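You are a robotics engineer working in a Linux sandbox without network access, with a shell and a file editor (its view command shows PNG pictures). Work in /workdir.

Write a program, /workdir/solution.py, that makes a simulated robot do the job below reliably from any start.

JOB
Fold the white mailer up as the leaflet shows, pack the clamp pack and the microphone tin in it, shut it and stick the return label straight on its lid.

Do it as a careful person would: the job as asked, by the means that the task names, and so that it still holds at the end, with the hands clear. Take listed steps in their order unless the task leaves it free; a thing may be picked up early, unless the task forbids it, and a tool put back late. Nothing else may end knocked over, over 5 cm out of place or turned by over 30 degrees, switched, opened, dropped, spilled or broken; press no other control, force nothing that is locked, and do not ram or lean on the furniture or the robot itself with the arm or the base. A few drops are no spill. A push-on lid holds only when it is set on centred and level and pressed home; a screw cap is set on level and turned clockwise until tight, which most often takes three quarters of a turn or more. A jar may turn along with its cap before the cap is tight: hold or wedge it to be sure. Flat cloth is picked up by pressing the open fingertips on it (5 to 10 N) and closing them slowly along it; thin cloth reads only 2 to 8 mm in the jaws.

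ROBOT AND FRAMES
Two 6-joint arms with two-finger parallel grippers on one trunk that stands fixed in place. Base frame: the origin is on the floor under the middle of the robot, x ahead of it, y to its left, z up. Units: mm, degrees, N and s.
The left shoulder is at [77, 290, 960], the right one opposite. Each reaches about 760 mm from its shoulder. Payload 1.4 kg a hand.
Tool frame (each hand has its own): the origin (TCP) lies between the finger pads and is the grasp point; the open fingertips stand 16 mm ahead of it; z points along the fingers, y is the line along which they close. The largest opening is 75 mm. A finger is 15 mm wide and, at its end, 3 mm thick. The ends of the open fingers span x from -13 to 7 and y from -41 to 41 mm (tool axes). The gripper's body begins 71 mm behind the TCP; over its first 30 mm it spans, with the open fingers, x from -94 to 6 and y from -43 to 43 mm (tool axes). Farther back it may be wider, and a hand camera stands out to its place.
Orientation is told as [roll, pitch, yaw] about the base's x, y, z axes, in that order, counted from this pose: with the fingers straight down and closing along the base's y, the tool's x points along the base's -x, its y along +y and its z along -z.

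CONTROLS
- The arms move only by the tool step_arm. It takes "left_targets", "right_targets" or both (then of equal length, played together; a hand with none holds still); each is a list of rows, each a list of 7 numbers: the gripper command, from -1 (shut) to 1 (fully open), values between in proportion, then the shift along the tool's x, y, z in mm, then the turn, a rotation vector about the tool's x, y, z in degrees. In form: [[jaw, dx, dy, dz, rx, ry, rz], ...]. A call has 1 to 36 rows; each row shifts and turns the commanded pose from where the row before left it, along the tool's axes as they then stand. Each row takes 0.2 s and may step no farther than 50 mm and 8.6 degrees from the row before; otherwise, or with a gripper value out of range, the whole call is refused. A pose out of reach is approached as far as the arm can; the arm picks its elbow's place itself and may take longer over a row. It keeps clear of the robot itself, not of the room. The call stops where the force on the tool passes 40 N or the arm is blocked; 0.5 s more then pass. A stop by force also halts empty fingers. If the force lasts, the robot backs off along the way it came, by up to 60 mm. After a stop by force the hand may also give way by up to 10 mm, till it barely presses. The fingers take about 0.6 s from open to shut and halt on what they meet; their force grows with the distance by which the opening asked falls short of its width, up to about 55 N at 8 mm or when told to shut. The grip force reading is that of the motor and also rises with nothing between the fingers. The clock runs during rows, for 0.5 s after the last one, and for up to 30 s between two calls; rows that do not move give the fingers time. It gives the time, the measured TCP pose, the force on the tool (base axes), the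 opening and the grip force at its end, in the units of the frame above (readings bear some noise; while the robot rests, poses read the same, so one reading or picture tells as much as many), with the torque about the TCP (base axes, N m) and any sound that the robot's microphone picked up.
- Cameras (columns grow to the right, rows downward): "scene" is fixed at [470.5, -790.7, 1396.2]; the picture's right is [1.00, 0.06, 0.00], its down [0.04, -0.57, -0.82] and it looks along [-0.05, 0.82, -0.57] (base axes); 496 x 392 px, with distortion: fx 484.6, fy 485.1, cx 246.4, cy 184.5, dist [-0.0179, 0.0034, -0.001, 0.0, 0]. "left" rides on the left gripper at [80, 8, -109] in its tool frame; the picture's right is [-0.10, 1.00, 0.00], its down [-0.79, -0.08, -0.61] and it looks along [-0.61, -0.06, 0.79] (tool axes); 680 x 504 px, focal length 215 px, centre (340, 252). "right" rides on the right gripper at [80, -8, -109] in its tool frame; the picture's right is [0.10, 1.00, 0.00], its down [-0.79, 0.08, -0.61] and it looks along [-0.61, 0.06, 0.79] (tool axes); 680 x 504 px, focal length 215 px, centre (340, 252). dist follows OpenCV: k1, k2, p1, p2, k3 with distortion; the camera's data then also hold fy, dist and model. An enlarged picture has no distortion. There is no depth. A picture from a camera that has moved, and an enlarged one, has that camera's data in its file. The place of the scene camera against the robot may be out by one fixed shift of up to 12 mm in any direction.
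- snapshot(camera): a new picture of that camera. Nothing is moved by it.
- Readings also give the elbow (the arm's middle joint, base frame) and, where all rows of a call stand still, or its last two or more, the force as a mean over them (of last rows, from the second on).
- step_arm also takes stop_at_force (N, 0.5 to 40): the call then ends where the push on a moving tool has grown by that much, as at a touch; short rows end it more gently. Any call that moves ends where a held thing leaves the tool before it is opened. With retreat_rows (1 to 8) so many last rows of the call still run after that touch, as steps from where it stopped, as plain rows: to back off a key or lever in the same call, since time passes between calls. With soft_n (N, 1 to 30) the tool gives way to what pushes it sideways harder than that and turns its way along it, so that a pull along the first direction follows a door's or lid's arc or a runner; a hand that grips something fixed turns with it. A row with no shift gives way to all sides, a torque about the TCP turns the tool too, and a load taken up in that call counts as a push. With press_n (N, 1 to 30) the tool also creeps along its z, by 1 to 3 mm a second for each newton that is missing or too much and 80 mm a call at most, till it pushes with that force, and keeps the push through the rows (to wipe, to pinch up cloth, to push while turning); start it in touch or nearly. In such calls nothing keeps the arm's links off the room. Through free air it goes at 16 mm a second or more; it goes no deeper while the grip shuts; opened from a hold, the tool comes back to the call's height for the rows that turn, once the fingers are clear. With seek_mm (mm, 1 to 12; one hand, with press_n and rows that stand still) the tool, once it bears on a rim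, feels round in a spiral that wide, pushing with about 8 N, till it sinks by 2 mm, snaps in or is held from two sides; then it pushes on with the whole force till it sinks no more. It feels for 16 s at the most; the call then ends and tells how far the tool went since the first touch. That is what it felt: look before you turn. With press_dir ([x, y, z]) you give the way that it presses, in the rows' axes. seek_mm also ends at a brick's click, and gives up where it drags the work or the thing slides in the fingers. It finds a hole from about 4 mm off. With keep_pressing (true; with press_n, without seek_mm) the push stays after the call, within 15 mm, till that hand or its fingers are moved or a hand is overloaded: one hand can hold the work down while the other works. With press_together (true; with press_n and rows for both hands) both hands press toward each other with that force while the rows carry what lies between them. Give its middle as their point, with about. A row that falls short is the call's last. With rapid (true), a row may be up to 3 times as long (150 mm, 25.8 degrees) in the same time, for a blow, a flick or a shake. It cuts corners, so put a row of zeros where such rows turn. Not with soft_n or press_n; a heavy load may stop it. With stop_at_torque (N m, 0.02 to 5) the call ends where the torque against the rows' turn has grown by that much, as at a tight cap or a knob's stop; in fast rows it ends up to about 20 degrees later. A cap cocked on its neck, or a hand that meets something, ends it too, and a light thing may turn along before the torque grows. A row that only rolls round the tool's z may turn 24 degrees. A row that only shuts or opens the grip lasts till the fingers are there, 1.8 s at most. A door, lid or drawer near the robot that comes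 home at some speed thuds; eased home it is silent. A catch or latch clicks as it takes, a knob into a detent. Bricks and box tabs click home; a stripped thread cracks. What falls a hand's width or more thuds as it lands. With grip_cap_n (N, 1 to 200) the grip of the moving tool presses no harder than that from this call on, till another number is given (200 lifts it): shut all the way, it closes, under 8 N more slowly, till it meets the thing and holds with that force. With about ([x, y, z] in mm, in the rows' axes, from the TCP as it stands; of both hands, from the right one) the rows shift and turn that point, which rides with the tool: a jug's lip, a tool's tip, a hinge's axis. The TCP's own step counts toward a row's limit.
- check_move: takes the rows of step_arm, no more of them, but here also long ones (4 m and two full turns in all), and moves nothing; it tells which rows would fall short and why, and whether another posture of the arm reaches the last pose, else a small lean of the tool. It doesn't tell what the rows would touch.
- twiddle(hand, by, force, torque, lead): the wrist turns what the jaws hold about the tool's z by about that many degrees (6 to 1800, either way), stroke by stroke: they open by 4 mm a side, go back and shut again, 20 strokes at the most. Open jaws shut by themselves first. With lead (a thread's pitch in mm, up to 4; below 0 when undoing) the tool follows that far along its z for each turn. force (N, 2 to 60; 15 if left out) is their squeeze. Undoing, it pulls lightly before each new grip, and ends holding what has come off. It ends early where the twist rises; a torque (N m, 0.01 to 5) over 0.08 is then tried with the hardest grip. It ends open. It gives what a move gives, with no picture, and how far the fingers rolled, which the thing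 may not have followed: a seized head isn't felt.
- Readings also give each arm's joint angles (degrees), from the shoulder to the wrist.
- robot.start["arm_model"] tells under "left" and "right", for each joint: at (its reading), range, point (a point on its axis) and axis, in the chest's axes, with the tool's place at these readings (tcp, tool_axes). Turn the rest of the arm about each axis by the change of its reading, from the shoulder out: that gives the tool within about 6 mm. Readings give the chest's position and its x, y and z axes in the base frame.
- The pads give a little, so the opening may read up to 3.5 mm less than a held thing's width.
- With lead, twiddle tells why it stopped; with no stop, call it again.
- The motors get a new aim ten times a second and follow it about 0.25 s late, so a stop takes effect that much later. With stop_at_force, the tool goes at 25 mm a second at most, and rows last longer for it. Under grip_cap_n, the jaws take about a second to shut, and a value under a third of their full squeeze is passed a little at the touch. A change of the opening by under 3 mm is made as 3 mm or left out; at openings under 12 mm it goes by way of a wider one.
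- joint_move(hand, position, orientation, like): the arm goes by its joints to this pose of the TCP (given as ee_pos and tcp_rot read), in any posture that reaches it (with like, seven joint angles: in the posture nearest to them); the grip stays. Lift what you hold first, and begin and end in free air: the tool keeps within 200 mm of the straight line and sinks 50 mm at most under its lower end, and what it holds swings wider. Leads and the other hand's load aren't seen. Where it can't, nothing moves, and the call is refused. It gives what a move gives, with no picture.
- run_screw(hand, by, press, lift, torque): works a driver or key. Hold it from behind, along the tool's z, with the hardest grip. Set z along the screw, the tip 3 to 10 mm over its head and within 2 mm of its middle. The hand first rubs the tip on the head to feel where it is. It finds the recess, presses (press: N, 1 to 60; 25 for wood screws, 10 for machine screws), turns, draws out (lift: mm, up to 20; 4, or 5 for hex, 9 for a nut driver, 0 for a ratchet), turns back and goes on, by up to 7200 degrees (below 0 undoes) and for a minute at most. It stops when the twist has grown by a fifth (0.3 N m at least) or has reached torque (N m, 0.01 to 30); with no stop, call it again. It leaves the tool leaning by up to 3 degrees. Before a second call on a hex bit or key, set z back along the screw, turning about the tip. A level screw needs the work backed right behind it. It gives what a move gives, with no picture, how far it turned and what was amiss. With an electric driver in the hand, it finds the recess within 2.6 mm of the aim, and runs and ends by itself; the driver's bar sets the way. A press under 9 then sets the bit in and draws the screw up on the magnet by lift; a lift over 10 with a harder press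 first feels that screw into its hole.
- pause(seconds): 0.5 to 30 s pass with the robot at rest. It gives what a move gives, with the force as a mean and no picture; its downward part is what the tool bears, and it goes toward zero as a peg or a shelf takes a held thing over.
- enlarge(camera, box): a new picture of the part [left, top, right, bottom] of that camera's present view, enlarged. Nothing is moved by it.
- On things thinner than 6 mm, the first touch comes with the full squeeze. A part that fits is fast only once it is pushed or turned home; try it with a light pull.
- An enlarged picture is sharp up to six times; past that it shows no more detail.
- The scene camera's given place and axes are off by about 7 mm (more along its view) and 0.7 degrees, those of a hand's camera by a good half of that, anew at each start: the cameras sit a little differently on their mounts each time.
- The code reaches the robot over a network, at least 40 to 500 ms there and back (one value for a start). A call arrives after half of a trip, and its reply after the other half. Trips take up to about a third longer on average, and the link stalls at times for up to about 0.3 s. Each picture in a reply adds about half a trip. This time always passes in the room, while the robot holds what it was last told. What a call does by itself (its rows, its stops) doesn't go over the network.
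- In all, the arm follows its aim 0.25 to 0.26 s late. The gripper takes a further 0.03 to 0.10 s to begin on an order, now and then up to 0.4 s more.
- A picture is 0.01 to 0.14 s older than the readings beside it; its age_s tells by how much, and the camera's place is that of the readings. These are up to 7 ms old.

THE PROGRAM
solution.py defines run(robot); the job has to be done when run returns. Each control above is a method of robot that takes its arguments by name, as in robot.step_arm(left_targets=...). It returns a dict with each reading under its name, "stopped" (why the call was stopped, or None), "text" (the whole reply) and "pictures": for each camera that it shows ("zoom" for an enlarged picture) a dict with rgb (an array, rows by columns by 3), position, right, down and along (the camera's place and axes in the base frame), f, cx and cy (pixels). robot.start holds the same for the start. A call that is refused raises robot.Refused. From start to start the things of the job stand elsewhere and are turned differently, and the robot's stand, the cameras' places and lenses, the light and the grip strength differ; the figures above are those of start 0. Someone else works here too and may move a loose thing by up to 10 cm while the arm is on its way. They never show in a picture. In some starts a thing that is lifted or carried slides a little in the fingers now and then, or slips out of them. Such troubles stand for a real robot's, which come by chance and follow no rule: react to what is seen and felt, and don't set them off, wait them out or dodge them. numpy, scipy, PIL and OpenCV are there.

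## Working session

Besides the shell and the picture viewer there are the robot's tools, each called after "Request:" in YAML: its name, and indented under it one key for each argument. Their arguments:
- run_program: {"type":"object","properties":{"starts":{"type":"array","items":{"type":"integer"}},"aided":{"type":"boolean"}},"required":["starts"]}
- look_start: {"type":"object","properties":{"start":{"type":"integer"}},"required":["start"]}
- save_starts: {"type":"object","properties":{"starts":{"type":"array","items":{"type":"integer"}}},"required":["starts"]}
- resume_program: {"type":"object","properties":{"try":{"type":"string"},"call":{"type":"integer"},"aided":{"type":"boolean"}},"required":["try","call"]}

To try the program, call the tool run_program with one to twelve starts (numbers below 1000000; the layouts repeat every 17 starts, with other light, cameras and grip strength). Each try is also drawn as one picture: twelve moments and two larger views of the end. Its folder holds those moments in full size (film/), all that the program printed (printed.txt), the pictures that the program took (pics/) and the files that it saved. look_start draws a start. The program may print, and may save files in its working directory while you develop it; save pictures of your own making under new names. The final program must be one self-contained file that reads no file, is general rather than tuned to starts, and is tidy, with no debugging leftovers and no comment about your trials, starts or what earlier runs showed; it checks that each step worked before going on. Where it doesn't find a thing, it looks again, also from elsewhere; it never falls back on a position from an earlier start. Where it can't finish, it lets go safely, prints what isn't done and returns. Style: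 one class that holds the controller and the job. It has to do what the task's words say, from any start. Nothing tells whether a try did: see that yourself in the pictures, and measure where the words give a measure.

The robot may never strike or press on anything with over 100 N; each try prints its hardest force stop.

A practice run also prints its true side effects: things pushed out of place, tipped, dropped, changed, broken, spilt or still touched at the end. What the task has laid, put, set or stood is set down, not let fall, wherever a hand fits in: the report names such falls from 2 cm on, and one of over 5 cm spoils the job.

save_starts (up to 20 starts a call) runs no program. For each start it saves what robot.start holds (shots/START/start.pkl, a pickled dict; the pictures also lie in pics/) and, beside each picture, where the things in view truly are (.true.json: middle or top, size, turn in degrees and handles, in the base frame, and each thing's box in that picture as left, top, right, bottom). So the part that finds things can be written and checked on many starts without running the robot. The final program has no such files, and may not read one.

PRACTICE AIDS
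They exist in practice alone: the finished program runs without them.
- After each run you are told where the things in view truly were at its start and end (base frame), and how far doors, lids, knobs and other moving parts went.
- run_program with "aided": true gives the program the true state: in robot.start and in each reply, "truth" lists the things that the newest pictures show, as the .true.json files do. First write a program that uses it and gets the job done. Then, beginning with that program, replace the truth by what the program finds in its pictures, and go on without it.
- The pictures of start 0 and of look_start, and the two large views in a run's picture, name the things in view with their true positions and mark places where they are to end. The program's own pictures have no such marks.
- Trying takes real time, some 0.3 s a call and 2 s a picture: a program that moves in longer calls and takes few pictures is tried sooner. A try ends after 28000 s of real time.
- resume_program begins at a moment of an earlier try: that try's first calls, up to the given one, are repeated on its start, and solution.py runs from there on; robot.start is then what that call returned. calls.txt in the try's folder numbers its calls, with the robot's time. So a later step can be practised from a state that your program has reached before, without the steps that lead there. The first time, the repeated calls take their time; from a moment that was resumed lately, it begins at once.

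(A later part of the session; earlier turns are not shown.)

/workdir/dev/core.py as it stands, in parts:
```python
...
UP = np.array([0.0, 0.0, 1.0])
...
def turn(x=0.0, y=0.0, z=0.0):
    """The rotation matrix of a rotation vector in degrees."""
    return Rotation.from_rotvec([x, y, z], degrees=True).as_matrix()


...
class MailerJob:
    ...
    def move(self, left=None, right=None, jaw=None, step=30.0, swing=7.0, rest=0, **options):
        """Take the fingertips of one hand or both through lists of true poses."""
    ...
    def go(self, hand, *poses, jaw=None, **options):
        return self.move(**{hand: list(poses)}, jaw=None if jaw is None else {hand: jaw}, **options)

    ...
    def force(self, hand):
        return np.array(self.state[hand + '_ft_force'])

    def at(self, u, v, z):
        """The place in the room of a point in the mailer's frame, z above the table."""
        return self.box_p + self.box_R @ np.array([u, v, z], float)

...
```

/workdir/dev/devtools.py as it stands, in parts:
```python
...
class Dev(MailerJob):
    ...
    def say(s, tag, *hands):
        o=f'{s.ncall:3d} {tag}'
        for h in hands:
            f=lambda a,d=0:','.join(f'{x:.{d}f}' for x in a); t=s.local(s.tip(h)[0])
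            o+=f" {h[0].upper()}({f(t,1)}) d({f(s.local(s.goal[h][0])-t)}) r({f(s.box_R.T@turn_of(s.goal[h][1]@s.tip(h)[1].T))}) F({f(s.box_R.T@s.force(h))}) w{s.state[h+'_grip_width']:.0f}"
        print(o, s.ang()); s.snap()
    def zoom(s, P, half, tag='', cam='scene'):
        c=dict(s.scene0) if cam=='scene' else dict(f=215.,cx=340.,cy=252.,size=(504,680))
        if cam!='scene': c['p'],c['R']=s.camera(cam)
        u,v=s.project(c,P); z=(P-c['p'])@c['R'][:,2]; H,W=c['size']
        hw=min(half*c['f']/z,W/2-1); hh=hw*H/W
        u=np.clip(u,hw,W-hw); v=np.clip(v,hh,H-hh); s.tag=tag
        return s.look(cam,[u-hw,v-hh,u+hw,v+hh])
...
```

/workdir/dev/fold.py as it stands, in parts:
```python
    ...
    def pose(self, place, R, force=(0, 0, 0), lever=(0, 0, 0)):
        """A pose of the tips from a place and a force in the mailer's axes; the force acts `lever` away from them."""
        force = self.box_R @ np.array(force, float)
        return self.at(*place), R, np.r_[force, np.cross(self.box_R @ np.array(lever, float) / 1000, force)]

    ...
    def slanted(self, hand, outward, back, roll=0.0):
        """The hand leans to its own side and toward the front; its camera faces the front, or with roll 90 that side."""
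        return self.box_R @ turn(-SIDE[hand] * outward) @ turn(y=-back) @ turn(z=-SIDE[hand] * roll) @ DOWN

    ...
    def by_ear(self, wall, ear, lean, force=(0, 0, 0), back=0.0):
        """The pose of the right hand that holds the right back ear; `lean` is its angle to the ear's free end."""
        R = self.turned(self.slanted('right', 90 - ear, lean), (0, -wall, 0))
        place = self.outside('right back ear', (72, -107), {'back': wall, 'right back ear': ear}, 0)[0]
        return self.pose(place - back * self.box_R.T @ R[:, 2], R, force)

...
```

```bash
cd /workdir; cat dev/fold.py; cat dev/devtools.py; cat dev/e34.py; cat mk.py
```

```text
    # ---------------------------------------------------------------- poses in the mailer's frame

    def pose(self, place, R, force=(0, 0, 0), lever=(0, 0, 0)):
        """A pose of the tips from a place and a force in the mailer's axes; the force acts `lever` away from them."""
        force = self.box_R @ np.array(force, float)
        return self.at(*place), R, np.r_[force, np.cross(self.box_R @ np.array(lever, float) / 1000, force)]

    def turned(self, R, w):
        return self.box_R @ turn(*w) @ self.box_R.T @ R

    def reaches(self, hand, poses):
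        return self.track(hand, poses, 40, 8) is not None

    def slanted(self, hand, outward, back, roll=0.0):
        """The hand leans to its own side and toward the front; its camera faces the front, or with roll 90 that side."""
        return self.box_R @ turn(-SIDE[hand] * outward) @ turn(y=-back) @ turn(z=-SIDE[hand] * roll) @ DOWN

    def aside(self, hand, roll=45.0):
        self.go(hand, self.pose((-10, SIDE[hand] * 200, 130), self.slanted(hand, 15, 5, roll)), step=40)

    def frame(self, panel, angles):
        """The turn and shift that take a panel of the flat blank to its place at these crease angles."""
        parent, crease, out, _ = PANELS[panel]
        if parent is None:
            return np.eye(3), np.zeros(3)
        R, t = self.frame(parent, angles)
        M, c = turn(*(angles.get(panel, 0) * np.cross(np.r_[out, 0], UP))), np.r_[crease, CARD / 2]
        return R @ M, t + R @ (c - M @ c)

    def outside(self, panel, spot, angles, behind=4.0):
        """Where a fingertip stands that touches the outside of a panel at a spot of the flat blank, and the way it pushes."""
        M, t = self.frame(panel, angles)
        return M @ np.r_[spot, CARD / 2 - behind] + t, M[:, 2]

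    def stiffness(self, hand, way):
        """The force per millimetre with which the arm resists a push along this direction."""
        points, axes = self.chain(hand, self.joints(hand))[2:]
        levers = np.cross(axes, (self.tip(hand)[0] - points) / 1000) @ way
        return 1e-3 / (levers ** 2 / STIFFNESS).sum()

    def sweep(self, hand, path, stops, force, most=10.0):
        """Push a panel through these angles, the harder the more the fingertip lags; path(angle) is place, way, orientation."""
        for a, b in zip(stops, stops[1:] + stops[-1:] * 2):
            steps = [path(angle) for angle in np.linspace(a, b, int(abs(b - a) / 12) + 2)[1:]]
            self.go(hand, *[self.pose(place, R, force * way) for place, way, R in steps], step=15, rest=1)
            way = self.box_R @ steps[-1][1]
            lag = (self.goal[hand][0] - self.tip(hand)[0]) @ way
            self.say('sweep %.0f %.1fN lag %.0f' % (b, force, lag), hand)
            if b == stops[-1] and lag < 3:
                break
            force = np.clip(force + 0.9 * lag * self.stiffness(hand, way), 0, most)
        return force

    def hold(self, hand, u, v, R, force=18.0, jaw=0.0):
        """Press the mailer to the table with shut fingertips."""
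        down = self.touch(hand, *self.pose((u, v, CARD), R, -force * UP))
        self.go(hand, self.pose((u, v, 100), R), down[0], jaw=jaw, rest=1)
        self.settle(hand, *down[0], within=3, tries=1)
        self.go(hand, *down[1:])

    def lift(self, hand, height=100.0):
        p, R = self.tip(hand)[0], self.goal[hand][1]
        self.go(hand, (p, R), (np.r_[p[:2], TABLE + height], R))

    # ---------------------------------------------------------------- the flat blank

    def steer(self, target):
        """Slide the flat blank to a place and square to the robot, caged between two fingertips in opposite corners."""
        yaw, start = turn_of(self.box_R)[2], self.box_p
        n = int(max(np.linalg.norm(target - start) / 10, abs(yaw) / 4)) + 2
        slant = 1 if yaw > 0 else -1
        above, paths, ends = {}, {}, {}
        for h in HANDS:
            flip = SIDE[h] * np.array([slant, 1, 0])
            places = [self.at(*(flip * c)) for c in ((72, 150, 0), (70, 140, 0), (68, 132, 0), (62, 131, 0))]
            places += [start + s * (target - start) + turn(z=yaw * (1 - s)) @ (flip * [56, 130, 0]) for s in np.linspace(0, 1, n)]
            for lean in (5, 12, 20, 28, 36, 44):
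                poses = [(p + [0, 0, 1], self.stance(h, p, lean), np.r_[3 * unit(p - last + [0, 0, -1e-3])[:2], -5])
                         for p, last in zip(places, places[:1] + places)]
                above[h] = [(poses[0][0] + [0, 0, z], poses[0][1]) for z in (60, 14)]
                if self.reaches(h, above[h] + poses + [(poses[-1][0] + [0, 0, 70], poses[-1][1])]):
                    break
            paths[h], ends[h] = self.touch(h, *poses[0])[1:] + poses[1:], poses[-1]
        self.move(**above, jaw=dict.fromkeys(HANDS, 0), rest=1)
        for h in HANDS:
            self.settle(h, *above[h][-1], within=2.5)
        self.move(**paths, rest=1)
        self.say('steered', *HANDS)
        self.move(**{h: [(self.tip(h)[0] + [0, 0, z], self.goal[h][1]) for z in (0, 12, 70)] for h in HANDS}, rest=1)
        self.box_p, self.box_R = target, np.eye(3)

    def prise(self, hand, edge, out, camera, tilt=42.0, land=(7.0, 0.0)):
        """Raise a panel that lies on the table: one finger bears on the card past the crease, the other lifts the edge."""
        edge, out, camera = np.r_[edge, 0.0], np.r_[out, 0.0], np.r_[camera, 0.0]
        axis = np.cross(out, UP)

        def on_toe(R, place, angle, force):
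            lever = turn(*(angle * axis)) @ (out * OPEN / 2)
            return self.pose(place - lever, self.turned(R, angle * axis), force, lever)

        def on_heel(R, angle, width, press, share=0.9):
            lever = turn(*(angle * axis)) @ (-out * width / 2)
            return self.pose(edge - width * out + CARD * UP - lever, self.turned(R, angle * axis), -press * UP, share * lever)

        start = edge + land[0] * out + land[1] * camera
        for lean in (0.03, 0.15, 0.25, 0.35):
            R = self.facing(-lean * camera - UP, camera)
            down = self.touch(hand, *on_toe(R, start, -8, -4 * UP))
            down += [on_toe(R, edge - 2 * out, a, -f * UP - out) for a, f in ((-8, 4), (-3, 6))]
            if self.reaches(hand, down + [on_heel(R, -2.3, OPEN, 20, 0.2), on_heel(R, tilt + 1, OPEN, 20), on_heel(R, tilt + 1, 60, 0)]):
                break
        self.go(hand, on_toe(R, start + 60 * UP, -8, 0 * UP), down[0], jaw=OPEN, rest=1, grip_cap_n=200)
        self.settle(hand, *down[0], within=1.5, tries=2)
        press = min(30, 98 * self.stiffness(hand, UP))
        self.go(hand, *down[1:], on_heel(R, -2.3, OPEN, press, 0.2), step=5)
        self.go(hand, jaw=0, rest=2, grip_cap_n=0.43 * press)
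        width = self.state[hand + '_grip_width']
        self.say('pinch %.2f %.0fN %.0fN' % (lean, press, self.state[hand + '_grasp_force']), hand)
        self.go(hand, *[on_heel(R, a, width, press) for a in np.r_[4, np.linspace(11, tilt, 5)]], swing=8.3)
        self.say('tilt %.0fN' % self.state[hand + '_grasp_force'], hand)
        held = self.state[hand + '_grip_width'] > 50
        self.go(hand, on_heel(R, tilt, OPEN, 10), jaw=OPEN, grip_cap_n=200, rest=1)
        p, tilted = on_heel(R, tilt, OPEN, 0)[:2]
        self.go(hand, (p, tilted), (p + 60 * UP, R))
        return held

    # ---------------------------------------------------------------- walls and ears

    def raise_front(self):
        self.aside('right')
        self.hold('left', 22, 35, self.slanted('left', 33, 0, 90), 26)
        R = self.slanted('right', 35, 8, 85)

        def wall(angle):
            edge, way = self.outside('front', (-109, -40), {'front': angle}, 2)
            face = self.outside('front', (-51.4 - 43, -40), {'front': angle})[0]
            return (edge - [0, 0, 16], unit(way + [0.4, 0, 0]), R) if angle < 75 else (face, way, R)

        self.go('right', self.pose((-122, -42, 60), R), self.pose((-120, -42, 14), R), jaw=0, rest=1)
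        self.go('right', self.pose((-114, -42, 5), R), self.pose(wall(22)[0], R, (1.5, 0, 0)), step=5)
        force = self.sweep('right', wall, [22, 50, 90, 115, 138], 4)
        for force in np.arange(force + 3, 28, 3.5):
            u, _, z = self.local(self.tip('right')[0])
            place, way, _ = wall(max(135, np.degrees(np.arctan2(z - 1.5, -51.4 - u)) + 9))
            self.go('right', self.pose(place, R, force * way), rest=2)
            self.say('flat %d' % force, 'right')
        self.go('right', self.pose(place, R, force * way), rest=12)
        self.say('flat', 'right')
        self.go('right', *[self.pose(wall(a)[0], R) for a in np.linspace(145, 76, 6)], step=20)
        self.lift('right')
        self.lift('left')
        self.say('rest', 'right')

    def by_front(self, hand, angle, press=0.0, back=0.0, tilt=0.0):
        """The pose of a hand that holds the front wall at this angle, the mailer rolled about the edge on that hand's side."""
        side = SIDE[hand]
        R = self.turned(self.slanted(hand, 24, 0, 90), (0, angle - 90, 0))
        place = self.outside('front', (-80, side * 48), {'front': angle}, 0)[0] - back * self.box_R.T @ R[:, 2]
        edge, roll = np.array([0, side * 110.0, 0]), (-side * tilt, 0, 0)
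        return self.pose(edge + turn(*roll) @ (place - edge), self.turned(R, roll), -press * UP)

    def grip_front(self, hand, angle):
        self.go(hand, self.by_front(hand, angle, back=80), self.by_front(hand, angle, back=42), jaw=40, rest=1)
        self.settle(hand, *self.by_front(hand, angle, back=42)[:2], within=3, tries=1)
        self.go(hand, self.by_front(hand, angle), step=15, rest=1)
        self.go(hand, jaw=0, rest=2)
        self.say('gripped', hand)

    def release_front(self, hand, angle):
        self.go(hand, self.by_front(hand, angle), jaw=30, rest=2)
        self.go(hand, self.by_front(hand, angle, back=45), self.by_front(hand, angle, back=80))

    def fold_ear(self, hand, end, top=180):
        side, panel = SIDE[hand], '%s %s ear' % (hand, end)
        start = self.angle.get(panel, 0)
        stances = {'front': ([12, 25, 36, 36, 32], [18, 14, 8, -5, -18], [95, 85, 35, 0, 0]),
                   'back': ([52, 52, 48, 43, 35], [5, 5, 15, 23, 30], [0, 0, 10, 25, 30])}[end]

        def ear(angle, behind=5.0):
            R = self.slanted(hand, *[np.interp(angle, [-40, 0, 60, 110, 160], a) for a in stances])
            return *self.outside(panel, (78 if end == 'back' else -73, side * 116), {**self.angle, panel: angle}, behind), R

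        p, _, R = ear(start, 16)
        away = -self.box_R.T @ R[:, 2]
        self.go(hand, self.pose(p + 75 * away + [0, 0, 30], R), self.pose(p + 60 * away, R), self.pose(p, R), jaw=0)
        self.sweep(hand, ear, [start] + [a for a in (10, 60, 120, 160) if a > start + 25] + [top], 1.5, 4)
        p, way, R = ear(top)
        away = -self.box_R.T @ R[:, 2]
        self.go(hand, self.pose(p, R), self.pose(p - 12 * way, R), self.pose(p - 15 * way + 75 * away, R))
        self.say('rest', hand)

    def by_ear(self, wall, ear, lean, force=(0, 0, 0), back=0.0):
        """The pose of the right hand that holds the right back ear; `lean` is its angle to the ear's free end."""
        R = self.turned(self.slanted('right', 90 - ear, lean), (0, -wall, 0))
        place = self.outside('right back ear', (72, -107), {'back': wall, 'right back ear': ear}, 0)[0]
        return self.pose(place - back * self.box_R.T @ R[:, 2], R, force)

    def lift_back(self):
        """Crease the back wall, lifting it by its right ear; the left hand comes holding the front wall."""
        def astride(lean, v, z, jaw):
            return *self.pose((74, -v, z), self.slanted('right', lean, -12)), jaw

        self.go('left', self.by_front('left', 90, 1, tilt=17), rest=1)
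        self.say('tilted', 'left')
        self.go('right', astride(50, 160, 120, 50), astride(50, 145, 52, 50), rest=1)
        self.go('right', astride(50, 100, 48, 50), step=12)
        self.say('astride', 'right')
        self.go('right', astride(45, 98, 58, 0), step=3, rest=3)
        self.say('pinched', 'right')
        self.move([self.by_front('left', 90, 3)], [self.by_ear(0, 70, -12)], step=10, swing=4, rest=1)
        self.say('down', 'left', 'right')
        self.go('right', *[self.by_ear(a, 90, -12, -3 * UP) for a in np.linspace(0, 62, 8)], rest=1)
        self.say('lifted', 'right')
        self.go('right', *[self.by_ear(a, 60, -12) for a in np.linspace(52, 28, 4)])
        self.go('right', jaw=35, rest=2)
        self.say('rest', 'right')

    def hold_back(self, start):
        """Take the back wall by its right ear again, with the hand set to swing it upright."""
        self.lean = -14 - start
        self.go('right', self.by_ear(start, 60, self.lean), jaw=35, rest=1)
        self.go('right', jaw=0, rest=2)
        self.say('gripped', 'right')

    def swing_back(self, start, end):
        self.go('right', *[self.by_ear(a, 80, self.lean, -3 * UP) for a in np.linspace(start, end, 6)[1:]], rest=1)
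        self.say('swung', 'right')

    def tip_up(self, hand, angle, press):
        """Roll the mailer, which this hand holds by a side, about that side's lower edge."""
        p, R, _ = self.goal[hand]
        pivot, M = self.at(0, SIDE[hand] * 83, 0), self.box_R @ turn(-SIDE[hand] * angle) @ self.box_R.T
        pose = pivot + M @ (p - pivot), M @ R
        self.go(hand, (*pose, -3 * UP), (*pose, -press * UP), rest=1)

    def roll_side(self, hand, holder):
        side = SIDE[hand]

        def fingers(v, z, tilt, jaw, force=(0, 0), finger=1):
            """One fingertip (1: the inner, -1: the outer) stands at v and z."""
            out = turn(-side * tilt) @ [0, side, 0]
            place = np.array([-20, side * v, z]) + finger * out * jaw / 2
            return *self.pose(place, self.slanted(hand, tilt, 27), (0, side * force[0], force[1])), jaw

        def flap(outer, roll, tilt, jaw, force, inward=0.0):
            p, way = self.outside(hand + ' inner', (0, side * 186), {hand + ' outer': outer, hand + ' top': roll}, 3)
            return fingers(side * p[1], p[2], tilt, jaw, force * way[1:] * [side, 1] - [inward, 0])

        def pivot(tilt, jaw, force):
            return fingers(85, 25, tilt, jaw, force, -1)

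        self.tip_up(holder, 13, 4); self.sync()
        self.go(hand, fingers(235, 90, 50, 0), fingers(222, 30, 50, 0), fingers(182, 24, 50, 0), step=20)
        self.say('under', hand, holder)
        self.tip_up(holder, -14, 7); self.sync()
        self.say('down', hand, holder)
        self.go(hand, fingers(162, 34, 50, 0, (-0.5, 1)), fingers(132, 62, 50, 0, (-1, 1)), fingers(104, 90, 52, 0, (-1, 1)),
                flap(88, 20, 55, 10, 1.5), step=15)
        self.say('a', hand)
        if holder == 'right':
            self.go(holder, self.by_ear(92, 80, self.lean, -7 * UP))
        self.go(hand, flap(90, 35, 58, 60, 2.5), flap(90, 42, 60, OPEN, 3), pivot(60, OPEN, (-4, -2)), pivot(60, OPEN, (-6, -2)), step=10, rest=1)
        self.say('b', hand)
        self.go(hand, pivot(45, 70, (-5, -3)), pivot(30, 58, (-4, -3)), swing=5, rest=1)
        self.say('c', hand)
        self.go(hand, pivot(15, 42, (-4, -3)), pivot(5, 28, (-4, -3)), swing=4, rest=1)
        self.say('d', hand)
        self.go(hand, pivot(2, 18, (-4, -4)), rest=2)
        self.say('e %.0fN' % self.state[hand + '_grasp_force'], hand)
        self.go(hand, pivot(0, 6, (-3, -4)), rest=3)
        self.say('f %.0fN' % self.state[hand + '_grasp_force'], hand)

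import pickle, base64
np.set_printoptions(precision=1, suppress=True, linewidth=200)
SHORT={'front wall':'F','back wall':'B','lid':'lid','tuck flap':'flap','left front ear':'LFe','right front ear':'RFe','left back ear':'LBe','right back ear':'RBe','left outer wall':'Lo','right outer wall':'Ro','left wall top':'Lt','right wall top':'Rt','left inner wall':'Li','right inner wall':'Ri','left lid wing':'Lw','right lid wing':'Rw'}
HIST=[]; SNAP={}
class Dev(MailerJob):
    def __init__(s, robot):
        s.log=[]; s.ncall=0; s.tag=''
        class W:
            def __getattr__(w, n):
                a=getattr(robot,n)
                if n in ('start','Refused'): return a
                def f(**k):
                    s.ncall+=1; r=a(**k)
                    if 'truth' in r: s.truth=r['truth']
                    for line in r['text'].split('\n'):
                        if any(x in line for x in ('sound','heard','click','stopped','reach','thud')): print('   !',s.ncall,line[:200])
                    return r
                return f
        st=dict(robot.start)
        if 'arm_model' not in st or 'left' not in st.get('pictures',{}) or st['time']>0:
            s.robot=W(); s.state=st; s.truth=st.get('truth'); return
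        super().__init__(W()); s.truth=st.get('truth')
    def on_look(s, camera, picture, reply):
        s.log.append(dict(tag=s.tag,call=s.ncall,cam=camera,pic=picture,truth=reply.get('truth'),box=(s.box_p,s.box_R),tips={h:s.tip(h) for h in HANDS},jaw={h:s.state[h+'_grip_width'] for h in HANDS},q={h:s.joints(h) for h in HANDS},ang=dict(getattr(s,'angle',{}))))
    def move(s,*a,**k):
        ok=k.pop('ok',False); r=super().move(*a,**k)
        s.snap()
        HIST.append(dict(call=s.ncall,r=r,cmd=dict(s.command),goal=dict(s.goal),state={k:v for k,v in s.state.items() if k not in ('pictures','truth')}))
        if r and not ok and not (k.get('stop_at_force') or k.get('stop_at_torque')): s.say('ABORT',*HANDS); raise RuntimeError(r)
        return r
    def T(s): return {t['name'].replace('white mailer ',''):t for t in s.truth or []}
    def ang(s):
        T=s.T(); o=' '.join(f"{v}={T[k]['now']:.0f}" for k,v in SHORT.items() if k in T and abs(T[k]['now'])>0.6)
        if 'white mailer' in T: c,y,t=s.true_box(); c=s.local(c); o+=f" |box {c[0]:.0f},{c[1]:.0f},{c[2]:.0f} y{(y-turn_of(s.box_R)[2]+90)%180-90:.0f} t{t}"
        return o
    def say(s, tag, *hands):
        o=f'{s.ncall:3d} {tag}'
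        for h in hands:
            f=lambda a,d=0:','.join(f'{x:.{d}f}' for x in a); t=s.local(s.tip(h)[0])
            o+=f" {h[0].upper()}({f(t,1)}) d({f(s.local(s.goal[h][0])-t)}) r({f(s.box_R.T@turn_of(s.goal[h][1]@s.tip(h)[1].T))}) F({f(s.box_R.T@s.force(h))}) w{s.state[h+'_grip_width']:.0f}"
        print(o, s.ang()); s.snap()
    def zoom(s, P, half, tag='', cam='scene'):
        c=dict(s.scene0) if cam=='scene' else dict(f=215.,cx=340.,cy=252.,size=(504,680))
        if cam!='scene': c['p'],c['R']=s.camera(cam)
        u,v=s.project(c,P); z=(P-c['p'])@c['R'][:,2]; H,W=c['size']
        hw=min(half*c['f']/z,W/2-1); hh=hw*H/W
        u=np.clip(u,hw,W-hw); v=np.clip(v,hh,H-hh); s.tag=tag
        return s.look(cam,[u-hw,v-hh,u+hw,v+hh])
    def box_from_truth(s):
        m=s.T()['white mailer']; s.box_p=np.array(m['centre'][:2]+[740.]); s.box_R=turn(z=m['yaw']+90)
        if not hasattr(s,'scene0'):
            c=dict(s.state['pictures']['scene']); c['p'],c['R']=s.given_camera(c); c['size']=c.pop('rgb').shape[:2]; s.scene0=c
    def target(s):
        L=[(432,-7),(376,15),(449,70),(450,-71),(419,-56),(481,-60),(460,-26),(364,58),(306,10),(403,-72),(249,96),(311,-13),(379,10),(373,-50),(469,3),(321,-58),(272,2)]
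        G=[(375,-15),(375,5),(375,50),(375,-15),(375,-20),(375,-10),(375,-50),(364,0),(345,-35),(375,-20),(345,-20),(345,-5),(375,0),(373,-15),(375,-15),(345,-35),(345,10)]
        k=np.linalg.norm(np.array(L)-s.box_p[:2],axis=1).argmin(); return A(*G[k],740)
    def P(s,pos,R,F=(0,0,0),off=(0,0,0)):
        F=s.box_R@np.array(F,float); return s.at(*pos),R,np.r_[F,np.cross(s.box_R@np.array(off,float)/1000,F)]
    def rot(s,R,u=0,v=0,z=0): return s.box_R@turn(u,v,z)@s.box_R.T@R
    def true_box(s):
        m=s.T()['white mailer']; g=getattr(s,'gauge',(-1.,A(-1.2-0.2,-5+6.9,0))); c=turn(z=g[0])@np.array(m['centre'])+g[1]
        return c,m['yaw']+90+g[0],m['tilt']
    def set_gauge(s):
        m=s.T()['white mailer']; d=(turn_of(s.box_R)[2]-m['yaw']-90+90)%180-90; s.gauge=(d,np.r_[(s.box_p-turn(z=d)@np.array(m['centre']))[:2],0])
    def sync(s):
        if 'white mailer' not in s.T(): return
        c,yaw,_=s.true_box(); y=turn_of(s.box_R)[2]; s.box_R=turn(z=y+(yaw-y+90)%180-90); s.box_p=np.r_[c[:2],740.]
    def sync_angles(s):
        if not hasattr(s,'angle'): s.angle={}
        for k,v in s.T().items():
            if 'now' in v: s.angle[k.replace(' wall top',' top').replace(' wall','').replace('tuck ','').replace('lid wing','wing')]=v['now']
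    def snap(s):
        d={k:v for k,v in s.__dict__.items() if k not in ('robot','log','state','truth')}
        d['state']={k:v for k,v in s.state.items() if k not in ('pictures','truth','arm_model')}
        SNAP[s.ncall]=pickle.dumps(d)
    def mark(s, name):
        d={k:v for k,v in s.__dict__.items() if k not in ('robot','log','state','truth')}
        d['state']={k:v for k,v in s.state.items() if k not in ('pictures','truth')}
        pickle.dump(d,open(f'mark_{name}.pkl','wb')); print('MARK',name,'call',s.ncall)
    def restore(s):
        s.__dict__.update(pickle.loads(base64.b64decode(MARK))); s.log=[]
        if not hasattr(s,'goal'): s.goal={h:s.full(s.tip(h)) for h in HANDS}
def run(robot):
    s=Dev(robot)
    try:
        if MARK: s.restore()
        experiment(s)
    except Exception as e:
        import traceback; print('ERR',e,[f'{f.name}:{f.lineno}' for f in traceback.extract_tb(e.__traceback__)][1:])
    finally:
        pickle.dump(s.log,open('log.pkl','wb')); pickle.dump(SNAP,open('snap.pkl','wb')); pickle.dump((HIST,s.arm),open('hist.pkl','wb'))
def sd(a): return np.sin(np.radians(a))
def cd(a): return np.cos(np.radians(a))
A=lambda *a: np.array(a,float)
def experiment(s):
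    s.angle={'front':95,'left front ear':-43,'right front ear':-43}
    s.box_p,s.box_R=A(358,-10,740),np.eye(3); s.go('right',s.by_front('right',90,1),step=10,rest=1); s.sync(); print(s.box_p)
    s.go('right',s.by_front('right',82,6)); s.angle['front']=82
    s.fold_ear('left','front'); s.angle['left front ear']=85; s.aside('left',80)
    s.go('right',s.by_front('right',88,2)); s.release_front('right',88); s.angle['front']=88; s.aside('right',0); s.sync()
    s.grip_front('left',90)
    s.lift_back(); s.angle.update({'back':27,'right back ear':50}); s.sync(); s.sync_angles()
    s.hold_back(s.angle['back']); s.swing_back(s.angle['back'],46); s.angle.update({'back':46,'right back ear':75})
    s.release_front('left',90); s.aside('left',0); s.sync()
    s.fold_ear('left','back'); s.angle['left back ear']=85; s.swing_back(46,85); s.angle['back']=90; s.sync()
    s.roll_side('left','right'); s.zoom(s.at(0,70,40),110,'f')
import sys,base64,glob,pickle
# mk.py exp.py [mark.pkl | run:call]
src=open('/workdir/dev/core.py').read()+open('/workdir/dev/fold.py').read()+open('/workdir/dev/devtools.py').read()
mark=b''
if len(sys.argv)>2:
    a=sys.argv[2]
    if ':' in a:
        r,c=a.split(':'); d=sorted(glob.glob('/workdir/runs/'+r+'*'))[-1]; S=pickle.load(open(d+'/snap.pkl','rb')); mark=S[int(c)]
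    else: mark=open(a,'rb').read()
src+=f'\nMARK={base64.b64encode(mark).decode()!r}\n'+open(sys.argv[1]).read()
compile(src,'solution.py','exec'); open('/workdir/solution.py','w').write(src)
```

```bash
cd /workdir
cat > dev/e35.py <<'EOF'
def experiment(s):
    hand,side='left',1
    def fingers(v, z, tilt, jaw, force=(0, 0), finger=1):
        out = turn(-side * tilt) @ [0, side, 0]
        place = np.array([-20, side * v, z]) + finger * out * jaw / 2
        return *s.pose(place, s.slanted(hand, tilt, 27), (0, side * force[0], force[1])), jaw
    def pivot(tilt, jaw, force): return fingers(85, 25, tilt, jaw, force, -1)
    hold=lambda: s.by_ear(92, 80, s.lean, -7 * UP)
    s.say('start','left','right')
    for name,poses in (('d',[pivot(15, 42, (-4, -3)), pivot(5, 28, (-4, -3))]),('e',[pivot(2, 20, (-4, -4))]),('f',[pivot(0, 14, (-3, -4))]),('g',[pivot(0, 6, (-3, -4))])):
        r=s.go(hand,*poses,swing=4,rest=2,ok=True)
        if r: s.move([poses[-1]],[hold()],rest=2,ok=True)
        s.say(name+' %.0fN'%s.state['left_grasp_force'],hand)
    s.zoom(s.at(0,70,40),110,'f')
    s.zoom(s.at(0,70,40),90,'f','right')
EOF
python3 mk.py dev/e35.py 060:121; sh out.sh 2>/dev/null | tail -20; cat out.sh show.py
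```

```text
[375.5  -7.7 740. ]
 78 sweep 10 1.5N lag -5 L(-49.6,112.0,27.6) d(-3,4,-5) r(0,1,1) F(-4,1,0) w0 F=83 LFe=29 RFe=-43 RBe=1 |box 2,-1,2 y-1 t0
 79 sweep 60 1.1N lag -3 L(-28.7,98.1,29.6) d(3,4,-3) r(0,0,1) F(-4,1,2) w0 F=83 LFe=67 RFe=-43 RBe=1 |box 2,-2,2 y-1 t0
 80 sweep 120 0.7N lag 2 L(-20.8,68.0,28.3) d(-0,-2,-1) r(-1,1,-0) F(-2,2,1) w0 F=83 LFe=113 RFe=-43 |box 2,-2,2 y-1 t0
 81 sweep 160 1.1N lag 1 L(-36.6,47.1,27.7) d(-1,1,-2) r(-0,0,-0) F(-3,1,0) w0 F=83 LFe=158 RFe=-43 |box 2,-2,2 y-1 t0
 82 sweep 180 1.2N lag 5 L(-44.2,44.4,19.0) d(-5,-0,5) r(0,1,-0) F(5,-1,-0) w0 F=82 LFe=172 RFe=-43 |box 2,-1,2 y-1 t0
 83 sweep 180 1.9N lag 4 L(-44.7,44.4,19.4) d(-5,-0,4) r(0,1,-0) F(2,1,0) w0 F=82 LFe=172 RFe=-43 |box 2,-1,2 y-1 t0
 84 rest L(-13.7,79.2,80.2) d(2,3,6) r(-0,-1,-0) F(0,-0,-2) w0 F=82 LFe=96 RFe=-43 RBe=1 |box 2,-1,2 y-1 t0
 93 gripped L(-52.1,47.4,31.2) d(1,1,-1) r(-0,-0,0) F(-2,1,1) w2 F=90 LFe=95 RFe=-43 |box 2,-1,2 y0 t0
 94 tilted L(-51.5,59.2,43.5) d(0,0,3) r(-1,-0,-0) F(2,-1,1) w2 F=92 LFe=94 RFe=-43 LBe=7 Lo=12 Lt=2 Li=1 |box 2,4,29 y0 t16
 96 astride R(74.6,-101.6,46.7) d(-1,2,1) r(0,0,-0) F(-2,-1,0) w50 F=91 LFe=94 RBe=1 Lo=12 Lt=2 Li=1 |box 2,4,29 y0 t16
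 97 pinched R(72.7,-92.6,59.5) d(1,-5,-2) r(-2,-1,0) F(3,1,-0) w2 F=89 LFe=94 RBe=28 Lo=10 Lt=2 Li=1 |box 2,5,25 y-1 t13
 98 down L(-49.8,44.1,32.1) d(-2,4,-2) r(1,0,0) F(-2,3,3) w2 R(75.1,-92.0,29.1) d(-3,3,-2) r(-1,1,-0) F(-4,-2,2) w2 F=91 lid=1 LFe=94 RBe=69 Lo=1 Ro=1 Lt=1 |box 5,-4,4 y0 t2
 99 lifted R(40.2,-83.0,33.5) d(-3,3,-1) r(-0,0,1) F(2,-0,3) w2 F=90 B=62 LFe=94 RFe=-43 RBe=91 Lo=1 Ro=1 Lt=1 |box 4,-4,2 y0 t0
101 rest R(60.0,-95.4,33.3) d(-1,2,-1) r(1,1,0) F(-3,-0,0) w35 F=90 B=26 LFe=94 RFe=-43 RBe=49 Lo=1 Ro=1 Lt=1 |box 3,-4,2 y0 t0
103 gripped R(60.8,-92.9,34.7) d(-1,-1,-3) r(0,1,0) F(1,1,0) w2 F=90 B=26 LFe=94 RBe=60 Lo=1 Ro=1 Lt=1 |box -0,1,2 y0 t0
104 swung R(48.0,-83.9,36.8) d(-1,-1,-2) r(-1,-0,-1) F(3,1,4) w2 F=90 B=45 LFe=94 RFe=-43 RBe=79 Lo=1 Ro=1 Lt=1 |box -0,1,2 y0 t0
109 sweep 60 1.5N lag -2 
d=$(ls -d /workdir/runs/* | tail -1); python3 -c "
import sys
t=open('$d/printed.txt').read()
print(t[:-2000] if len(t)>2000 else '')"
import sys,glob,pickle,cv2,numpy as np
# show.py [run] [idx list|tag] : montage of logged pictures
d=sorted(glob.glob('/workdir/runs/*'))[-1] if len(sys.argv)<2 or sys.argv[1]=='-' else sorted(glob.glob('/workdir/runs/'+sys.argv[1]+'*'))[-1]
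L=pickle.load(open(d+'/log.pkl','rb'))
sel=list(range(len(L)))
if len(sys.argv)>2:
    a=sys.argv[2]
    sel=eval('sel['+a+']') if ':' in a else [int(x) for x in a.split(',')] if a.replace(',','').replace('-','').isdigit() else [i for i in sel if any(L[i]['tag'].startswith(t) for t in a.split(','))]
n=len(sel); cols=int(sys.argv[3]) if len(sys.argv)>3 else (3 if n<=9 else 4 if n<=16 else 5); w=min(600,1600//cols); h=int(w*0.76)
ims=[]
for i in sel:
    im=cv2.resize(L[i]['pic']['rgb'][...,::-1],(w,h),interpolation=cv2.INTER_AREA); im=(255*(im/255.)**0.8).astype(np.uint8)
    cv2.putText(im,f"{i} c{L[i]['call']} {L[i]['cam'][0]} {L[i]['tag']}",(5,18),0,0.55,(0,255,0),2); ims.append(im)
while len(ims)%cols and n>cols: ims.append(np.zeros_like(ims[0]))
cv2.imwrite('/workdir/tmp/a.jpg',np.vstack([np.hstack(ims[k:k+cols]) for k in range(0,len(ims),cols)])); print(d,len(L))
```

Request:
resume_program:
  try: "060_start0"
  call: 121
  aided: true

```text
start 0: the program ran to its end; ended at 246 s after 6 calls; force stops 0; side effects: ml box left front ear is still touched; ml box front is still touched; picture: runs/061_start0/film.png
truly, at the start (base frame, mm): white mailer middle [432.0, -7.0, 741.0], turned -121.0 degrees; clamp pack middle [454.0, 276.0, 752.0], turned -25.0 degrees; white mailer inside top [435.0, -9.0, 743.0], turned -121.0 degrees; microphone tin middle [500.0, 360.0, 752.0], turned -29.0 degrees; return label middle [460.0, -315.0, 815.0], turned -101.0 degrees; white mailer left front ear middle [417.0, 122.0, 741.0], turned to -0.0 degrees (shut 90.0, open 0.0); white mailer front wall middle [364.0, 35.0, 741.0], turned to 0.0 degrees (shut 90.0, open 0.0); white mailer right front ear middle [312.0, -54.0, 741.0], turned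 to -0.0 degrees (shut 90.0, open 0.0); white mailer right wall top middle [358.0, -130.0, 741.0], turned to -0.0 degrees (shut 90.0, open 0.0); white mailer right inner wall middle [342.0, -156.0, 741.0], turned to -0.0 degrees (shut 90.0, open 0.0); white mailer left outer wall middle [490.0, 89.0, 741.0], turned to -0.0 degrees (shut 90.0, open 0.0); white mailer right outer wall middle [374.0, -103.0, 741.0], turned to -0.0 degrees (shut 90.0, open 0.0); white mailer left wall top middle [506.0, 117.0, 741.0], turned to -0.0 degrees (shut 90.0, open 0.0); white mailer left inner wall middle [522.0, 143.0, 741.0], turned to -0.0 degrees (shut 90.0, open 0.0); white mailer right back ear middle [446.0, -135.0, 741.0], turned to 0.0 degrees (shut 90.0, open 0.0); loan tray middle [477.0, 318.0, 744.0], turned -29.0 degrees
truly, at the end (base frame, mm): white mailer middle [391.0, -14.0, 741.0], turned -91.0 degrees; clamp pack middle [454.0, 276.0, 752.0], turned -25.0 degrees; white mailer inside top [395.0, -14.0, 743.0], turned -91.0 degrees; microphone tin middle [500.0, 360.0, 752.0], turned -29.0 degrees; return label middle [460.0, -315.0, 815.0], turned -101.0 degrees; white mailer left front ear middle [365.0, 63.0, 767.0], turned to 97.7 degrees (shut 90.0, open 0.0); white mailer right outer wall middle [389.0, -126.0, 742.0], turned to 0.6 degrees (shut 90.0, open 0.0); white mailer left outer wall middle [393.0, 98.0, 742.0], turned to 0.1 degrees (shut 90.0, open 0.0); white mailer right wall top middle [388.0, -158.0, 742.0], turned to 0.6 degrees (shut 90.0, open 0.0); white mailer right front ear middle [323.0, -109.0, 769.0], turned to -43.2 degrees (shut 90.0, open 0.0); white mailer right back ear middle [467.0, -118.0, 742.0], turned to 1.3 degrees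 (shut 90.0, open 0.0); white mailer front wall middle [341.0, -13.0, 770.0], turned to 92.7 degrees (shut 90.0, open 0.0); white mailer left wall top middle [394.0, 129.0, 742.0], turned to 0.9 degrees (shut 90.0, open 0.0); white mailer right inner wall middle [387.0, -189.0, 743.0], turned to 0.5 degrees (shut 90.0, open 0.0); white mailer left inner wall middle [395.0, 160.0, 743.0], turned to 0.9 degrees (shut 90.0, open 0.0); white mailer back wall middle [471.0, -16.0, 742.0], turned to -0.0 degrees (shut 90.0, open 0.0)
truly, parts that move: white mailer left front ear turns from 90 (shut) to 0 (open) degrees: -0 at the start, -43.3 to 172 on the way, 97.7 at the end; white mailer front wall turns from 90 (shut) to 0 (open) degrees: 0 at the start, 0 to 94.7 on the way, 92.7 at the end; white mailer right front ear turns from 90 (shut) to 0 (open) degrees: -0 at the start, -43.3 to -0 on the way, -43.2 at the end; white mailer right wall top turns from 90 (shut) to 0 (open) degrees: -0 at the start, -0 to 0.6 on the way, 0.6 at the end; white mailer right inner wall turns from 90 (shut) to 0 (open) degrees: -0 at the start, -0 to 0.5 on the way, 0.5 at the end; white mailer left outer wall turns from 90 (shut) to 0 (open) degrees: -0 at the start, -0.2 to 0.1 on the way, 0.1 at the end; white mailer right outer wall turns from 90 (shut) to 0 (open) degrees: -0 at the start, -0 to 0.9 on the way, 0.6 at the end; white mailer left wall top turns from 90 (shut) to 0 (open) degrees: -0 at the start, -0 to 0.9 on the way, 0.9 at the end
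121 start L(-24.8,52.1,38.9) d(5,8,1) r(1,-1,1) F(-1,4,3) w58 R(23.0,-84.9,23.6) d(1,0,-2) r(-0,0,0) F(-1,-2,10) w2 F=93 LFe=92 RFe=-43 RBe=1 Lt=1 Li=1 |box 0,-10,2 y1 t0
122 d 0N L(-23.4,50.7,28.7) d(3,20,-3) r(4,-1,1) F(-2,2,1) w28 F=93 LFe=105 RFe=-43 LBe=1 RBe=1 Lt=1 |box 0,-10,1 y1 t0
123 e 0N L(-24.6,54.3,26.1) d(5,21,-1) r(5,-1,1) F(-2,2,2) w20 F=93 LFe=108 RFe=-43 RBe=1 Lt=1 Li=1 |box 0,-10,2 y1 t0
124 f 0N L(-26.1,62.4,23.3) d(6,16,2) r(3,-1,1) F(-1,1,1) w13 F=93 LFe=108 RFe=-43 RBe=1 Lt=1 Li=1 |box 0,-10,2 y1 t0
125 g 1N L(-25.5,66.4,23.1) d(5,16,2) r(3,-1,1) F(1,-1,1) w5 F=93 LFe=98 RFe=-43 RBe=1 Lt=1 Li=1 |box 0,-10,1 y1 t0
```

View /workdir/runs/061_start0/film.png

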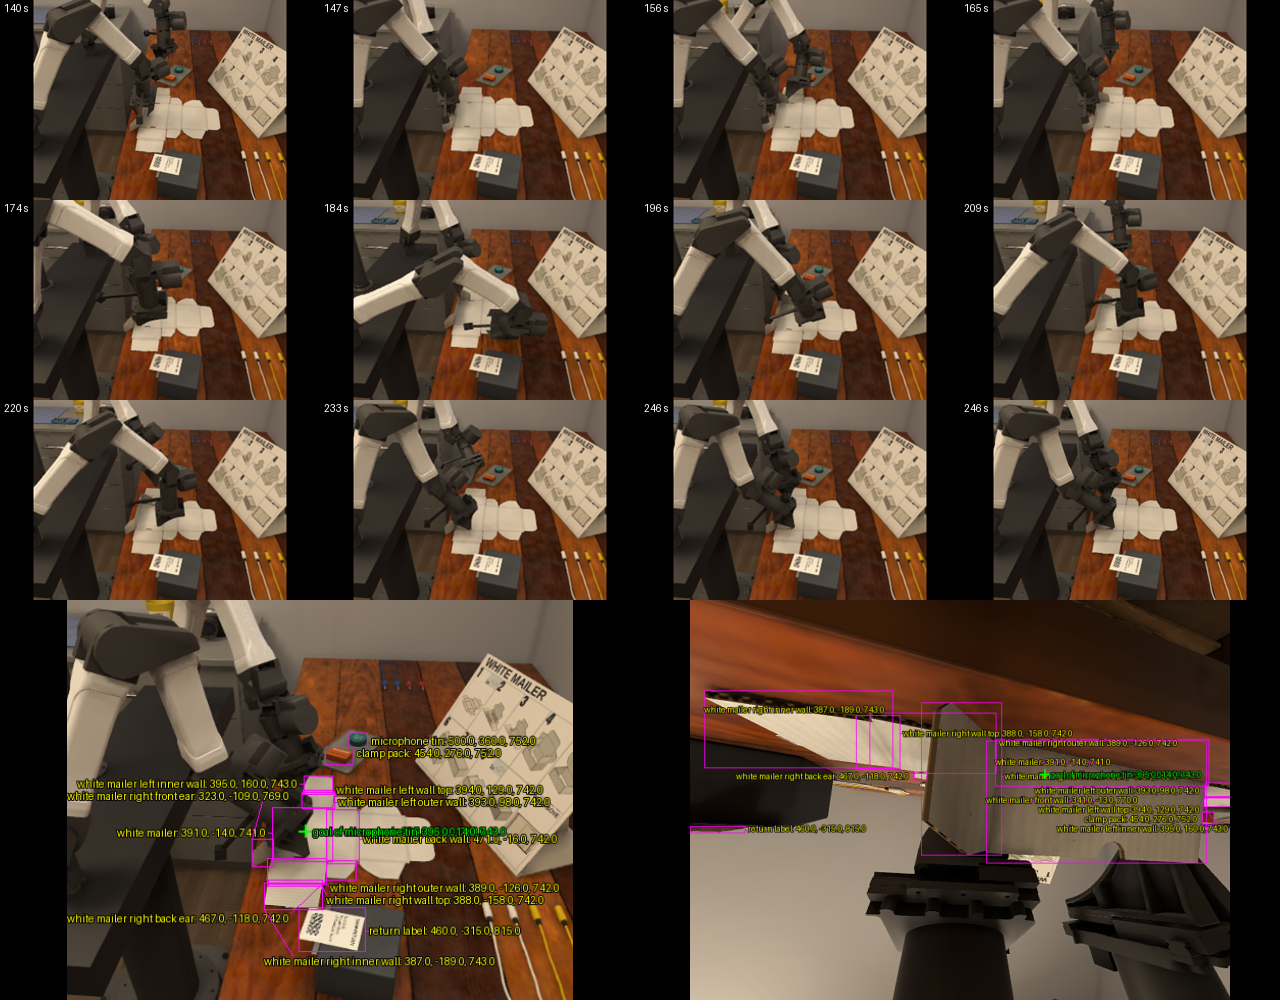

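```bash
cd /workdir; tail -c 2600 runs/060_start0/printed.txt; ls runs/061_start0 runs/061_start0/film; cat runs/061_start0/calls.txt | sed -n '90,100p' | cut -c1-200; cat runs/060_start0/calls.txt | sed -n '90,100p' | cut -c1-200
```

```text
-2,2) w2 F=91 lid=1 LFe=94 RBe=69 Lo=1 Ro=1 Lt=1 |box 5,-4,4 y0 t2
 99 lifted R(40.2,-83.0,33.5) d(-3,3,-1) r(-0,0,1) F(2,-0,3) w2 F=90 B=62 LFe=94 RFe=-43 RBe=91 Lo=1 Ro=1 Lt=1 |box 4,-4,2 y0 t0
101 rest R(60.0,-95.4,33.3) d(-1,2,-1) r(1,1,0) F(-3,-0,0) w35 F=90 B=26 LFe=94 RFe=-43 RBe=49 Lo=1 Ro=1 Lt=1 |box 3,-4,2 y0 t0
103 gripped R(60.8,-92.9,34.7) d(-1,-1,-3) r(0,1,0) F(1,1,0) w2 F=90 B=26 LFe=94 RBe=60 Lo=1 Ro=1 Lt=1 |box -0,1,2 y0 t0
104 swung R(48.0,-83.9,36.8) d(-1,-1,-2) r(-1,-0,-1) F(3,1,4) w2 F=90 B=45 LFe=94 RFe=-43 RBe=79 Lo=1 Ro=1 Lt=1 |box -0,1,2 y0 t0
109 sweep 60 1.5N lag -2 L(46.2,100.2,38.5) d(3,2,2) r(1,-1,1) F(3,2,-1) w0 B=45 LFe=94 LBe=42 RBe=83 Ro=3 Lt=1 Li=1 Lw=1 |box -5,-3,6 y3 t3
110 sweep 120 1.1N lag -1 L(44.2,67.2,37.7) d(1,-1,6) r(-0,-1,-0) F(1,1,-1) w0 B=45 LFe=94 LBe=116 RBe=79 Ro=1 Lt=1 Lw=1 |box -1,-1,1 y0 t0
111 sweep 160 0.7N lag 2 L(54.0,51.6,29.2) d(4,-4,3) r(-1,-1,-1) F(-3,2,2) w0 B=45 LFe=94 LBe=154 RBe=79 Ro=1 Lt=1 Lw=1 |box -1,-1,1 y0 t0
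112 sweep 180 1.9N lag 1 L(63.8,49.0,23.5) d(2,-5,1) r(-1,-0,-1) F(-5,3,3) w0 B=45 LFe=94 LBe=172 RBe=79 Ro=1 Lt=1 Lw=1 |box 1,-1,1 y-1 t0
113 rest L(18.9,78.4,87.0) d(-1,3,1) r(0,0,-0) F(3,-2,-3) w0 B=45 LFe=94 RFe=-43 LBe=92 RBe=79 Ro=1 Lt=1 |box 1,-1,1 y-1 t0
114 swung R(26.8,-83.7,27.9) d(-0,-1,-4) r(-0,-0,0) F(-2,-1,8) w2 B=84 LFe=94 RFe=-43 LBe=91 RBe=80 Lw=1 |box 2,1,2 y0 t0
116 under L(-17.8,182.2,26.4) d(-2,-0,-2) r(0,1,0) F(0,1,2) w0 R(25.1,-89.8,26.1) d(-1,0,-3) r(1,1,-0) F(-1,-1,9) w2 F=92 B=85 RFe=-43 RBe=78 Ro=11 Lt=1 Li=1 |box 0,0,18 y0 t11
117 down L(-23.4,180.3,25.2) d(-3,-1,-1) r(-0,1,0) F(0,2,2) w0 R(23.6,-85.0,26.9) d(-1,-1,-3) r(-1,0,1) F(-1,-3,7) w2 F=92 B=84 RFe=-43 RBe=79 Lo=14 Ro=1 Lt=7 Li=6 |box 0,0,2 y0 t0
118 a L(-22.9,75.2,97.5) d(3,2,1) r(0,-0,1) F(0,1,1) w9 LFe=94 RFe=-43 LBe=91 RBe=81 Lo=90 Ro=1 Lt=8 Li=7 Lw=1 |box -4,-2,2 y2 t0
120 b L(-22.7,60.4,63.2) d(3,6,-6) r(1,0,1) F(-2,6,2) w75 LFe=94 RFe=-43 LBe=91 RBe=85 Lo=90 Ro=1 Lt=31 Li=18 Lw=-2 |box -4,-4,1 y5 t0
121 c L(-24.8,52.1,38.9) d(5,8,1) r(1,-1,1) F(-1,4,3) w58 F=92 LFe=94 RFe=-43 LBe=91 RBe=86 Lo=90 Ro=1 Lt=66 Li=38 |box -5,-6,1 y6 t0
   ! 122 stopped in row 8 (left hand): the held thing left the tool; the commanded pose is now the measured one
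122 ABORT L(-17.3,68.6,26.6) d(0,0,0) r(0,0,0) F(-0,-1,0) w27 R(29.3,-88.2,28.4) d(0,0,0) r(0,0,0) F(0,1,0) w2 F=91 LFe=89 RFe=-43 LBe=89 RBe=85 Lo=88 Ro=2 Lt=67 Li=93 |box 4,-6,5 y3 t2
ERR stopped in row 8 (left hand): the held thing left the tool; the commanded pose is now the measured one ['experiment:772', 'roll_side:658', 'go:203', 'move:693']
runs/061_start0:
calls.txt
film
film.png
hist.pkl
log.pkl
pics
printed.txt
snap.pkl
solution.py

runs/061_start0/film:
00_140s.png
01_147s.png
02_156s.png
03_165s.png
04_174s.png
05_184s.png
06_196s.png
07_209s.png
08_220s.png
09_233s.png
10_246s.png
11_246s.png
90 174.1 s step_arm
91 175.1 s step_arm
92 176.6 s step_arm
93 178.1 s step_arm
94 179.5 s step_arm
95 182.2 s step_arm
96 183.7 s step_arm
97 185.7 s step_arm
98 188.0 s step_arm
99 192.5 s step_arm
100 195.6 s step_arm
90 174.1 s step_arm
91 175.1 s step_arm
92 176.6 s step_arm
93 178.1 s step_arm
94 179.5 s step_arm
95 182.2 s step_arm
96 183.7 s step_arm
97 185.7 s step_arm
98 188.0 s step_arm
99 192.5 s step_arm
100 195.6 s step_arm
```

```bash
cd /workdir; python3 - <<'EOF'
import cv2,glob,numpy as np
a=sorted(glob.glob('runs/061_start0/film/*')); b=sorted(glob.glob('runs/060_start0/film/*')); print(b)
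def c(f): 
    im=cv2.imread(f); return cv2.resize(im[60:330,100:400],(500,450))
cv2.imwrite('tmp/a.jpg',np.vstack([np.hstack([c(f) for f in a[4:7]]),np.hstack([c(f) for f in b[4:7]])]))
EOF
cat runs/060_start0/calls.txt | grep -v step_arm | head; cat runs/057_start0/calls.txt | grep -v step_arm | head -30 | tail -8
```

```text
['runs/060_start0/film/00_140s.png', 'runs/060_start0/film/01_147s.png', 'runs/060_start0/film/02_156s.png', 'runs/060_start0/film/03_165s.png', 'runs/060_start0/film/04_174s.png', 'runs/060_start0/film/05_184s.png', 'runs/060_start0/film/06_184s.png', 'runs/060_start0/film/07_196s.png', 'runs/060_start0/film/08_208s.png', 'runs/060_start0/film/09_220s.png', 'runs/060_start0/film/10_233s.png', 'runs/060_start0/film/11_241s.png']
3 5.3 s snapshot
5 9.2 s snapshot
7 11.6 s snapshot
9 15.5 s snapshot
11 17.6 s snapshot
13 21.0 s snapshot
15 23.1 s snapshot
17 26.0 s snapshot
20 32.3 s snapshot
22 36.2 s snapshot
24 38.7 s snapshot
26 42.6 s snapshot
28 44.7 s snapshot
30 48.0 s snapshot
32 50.2 s snapshot
34 53.1 s snapshot
41 69.1 s snapshot
91 174.0 s enlarge
```

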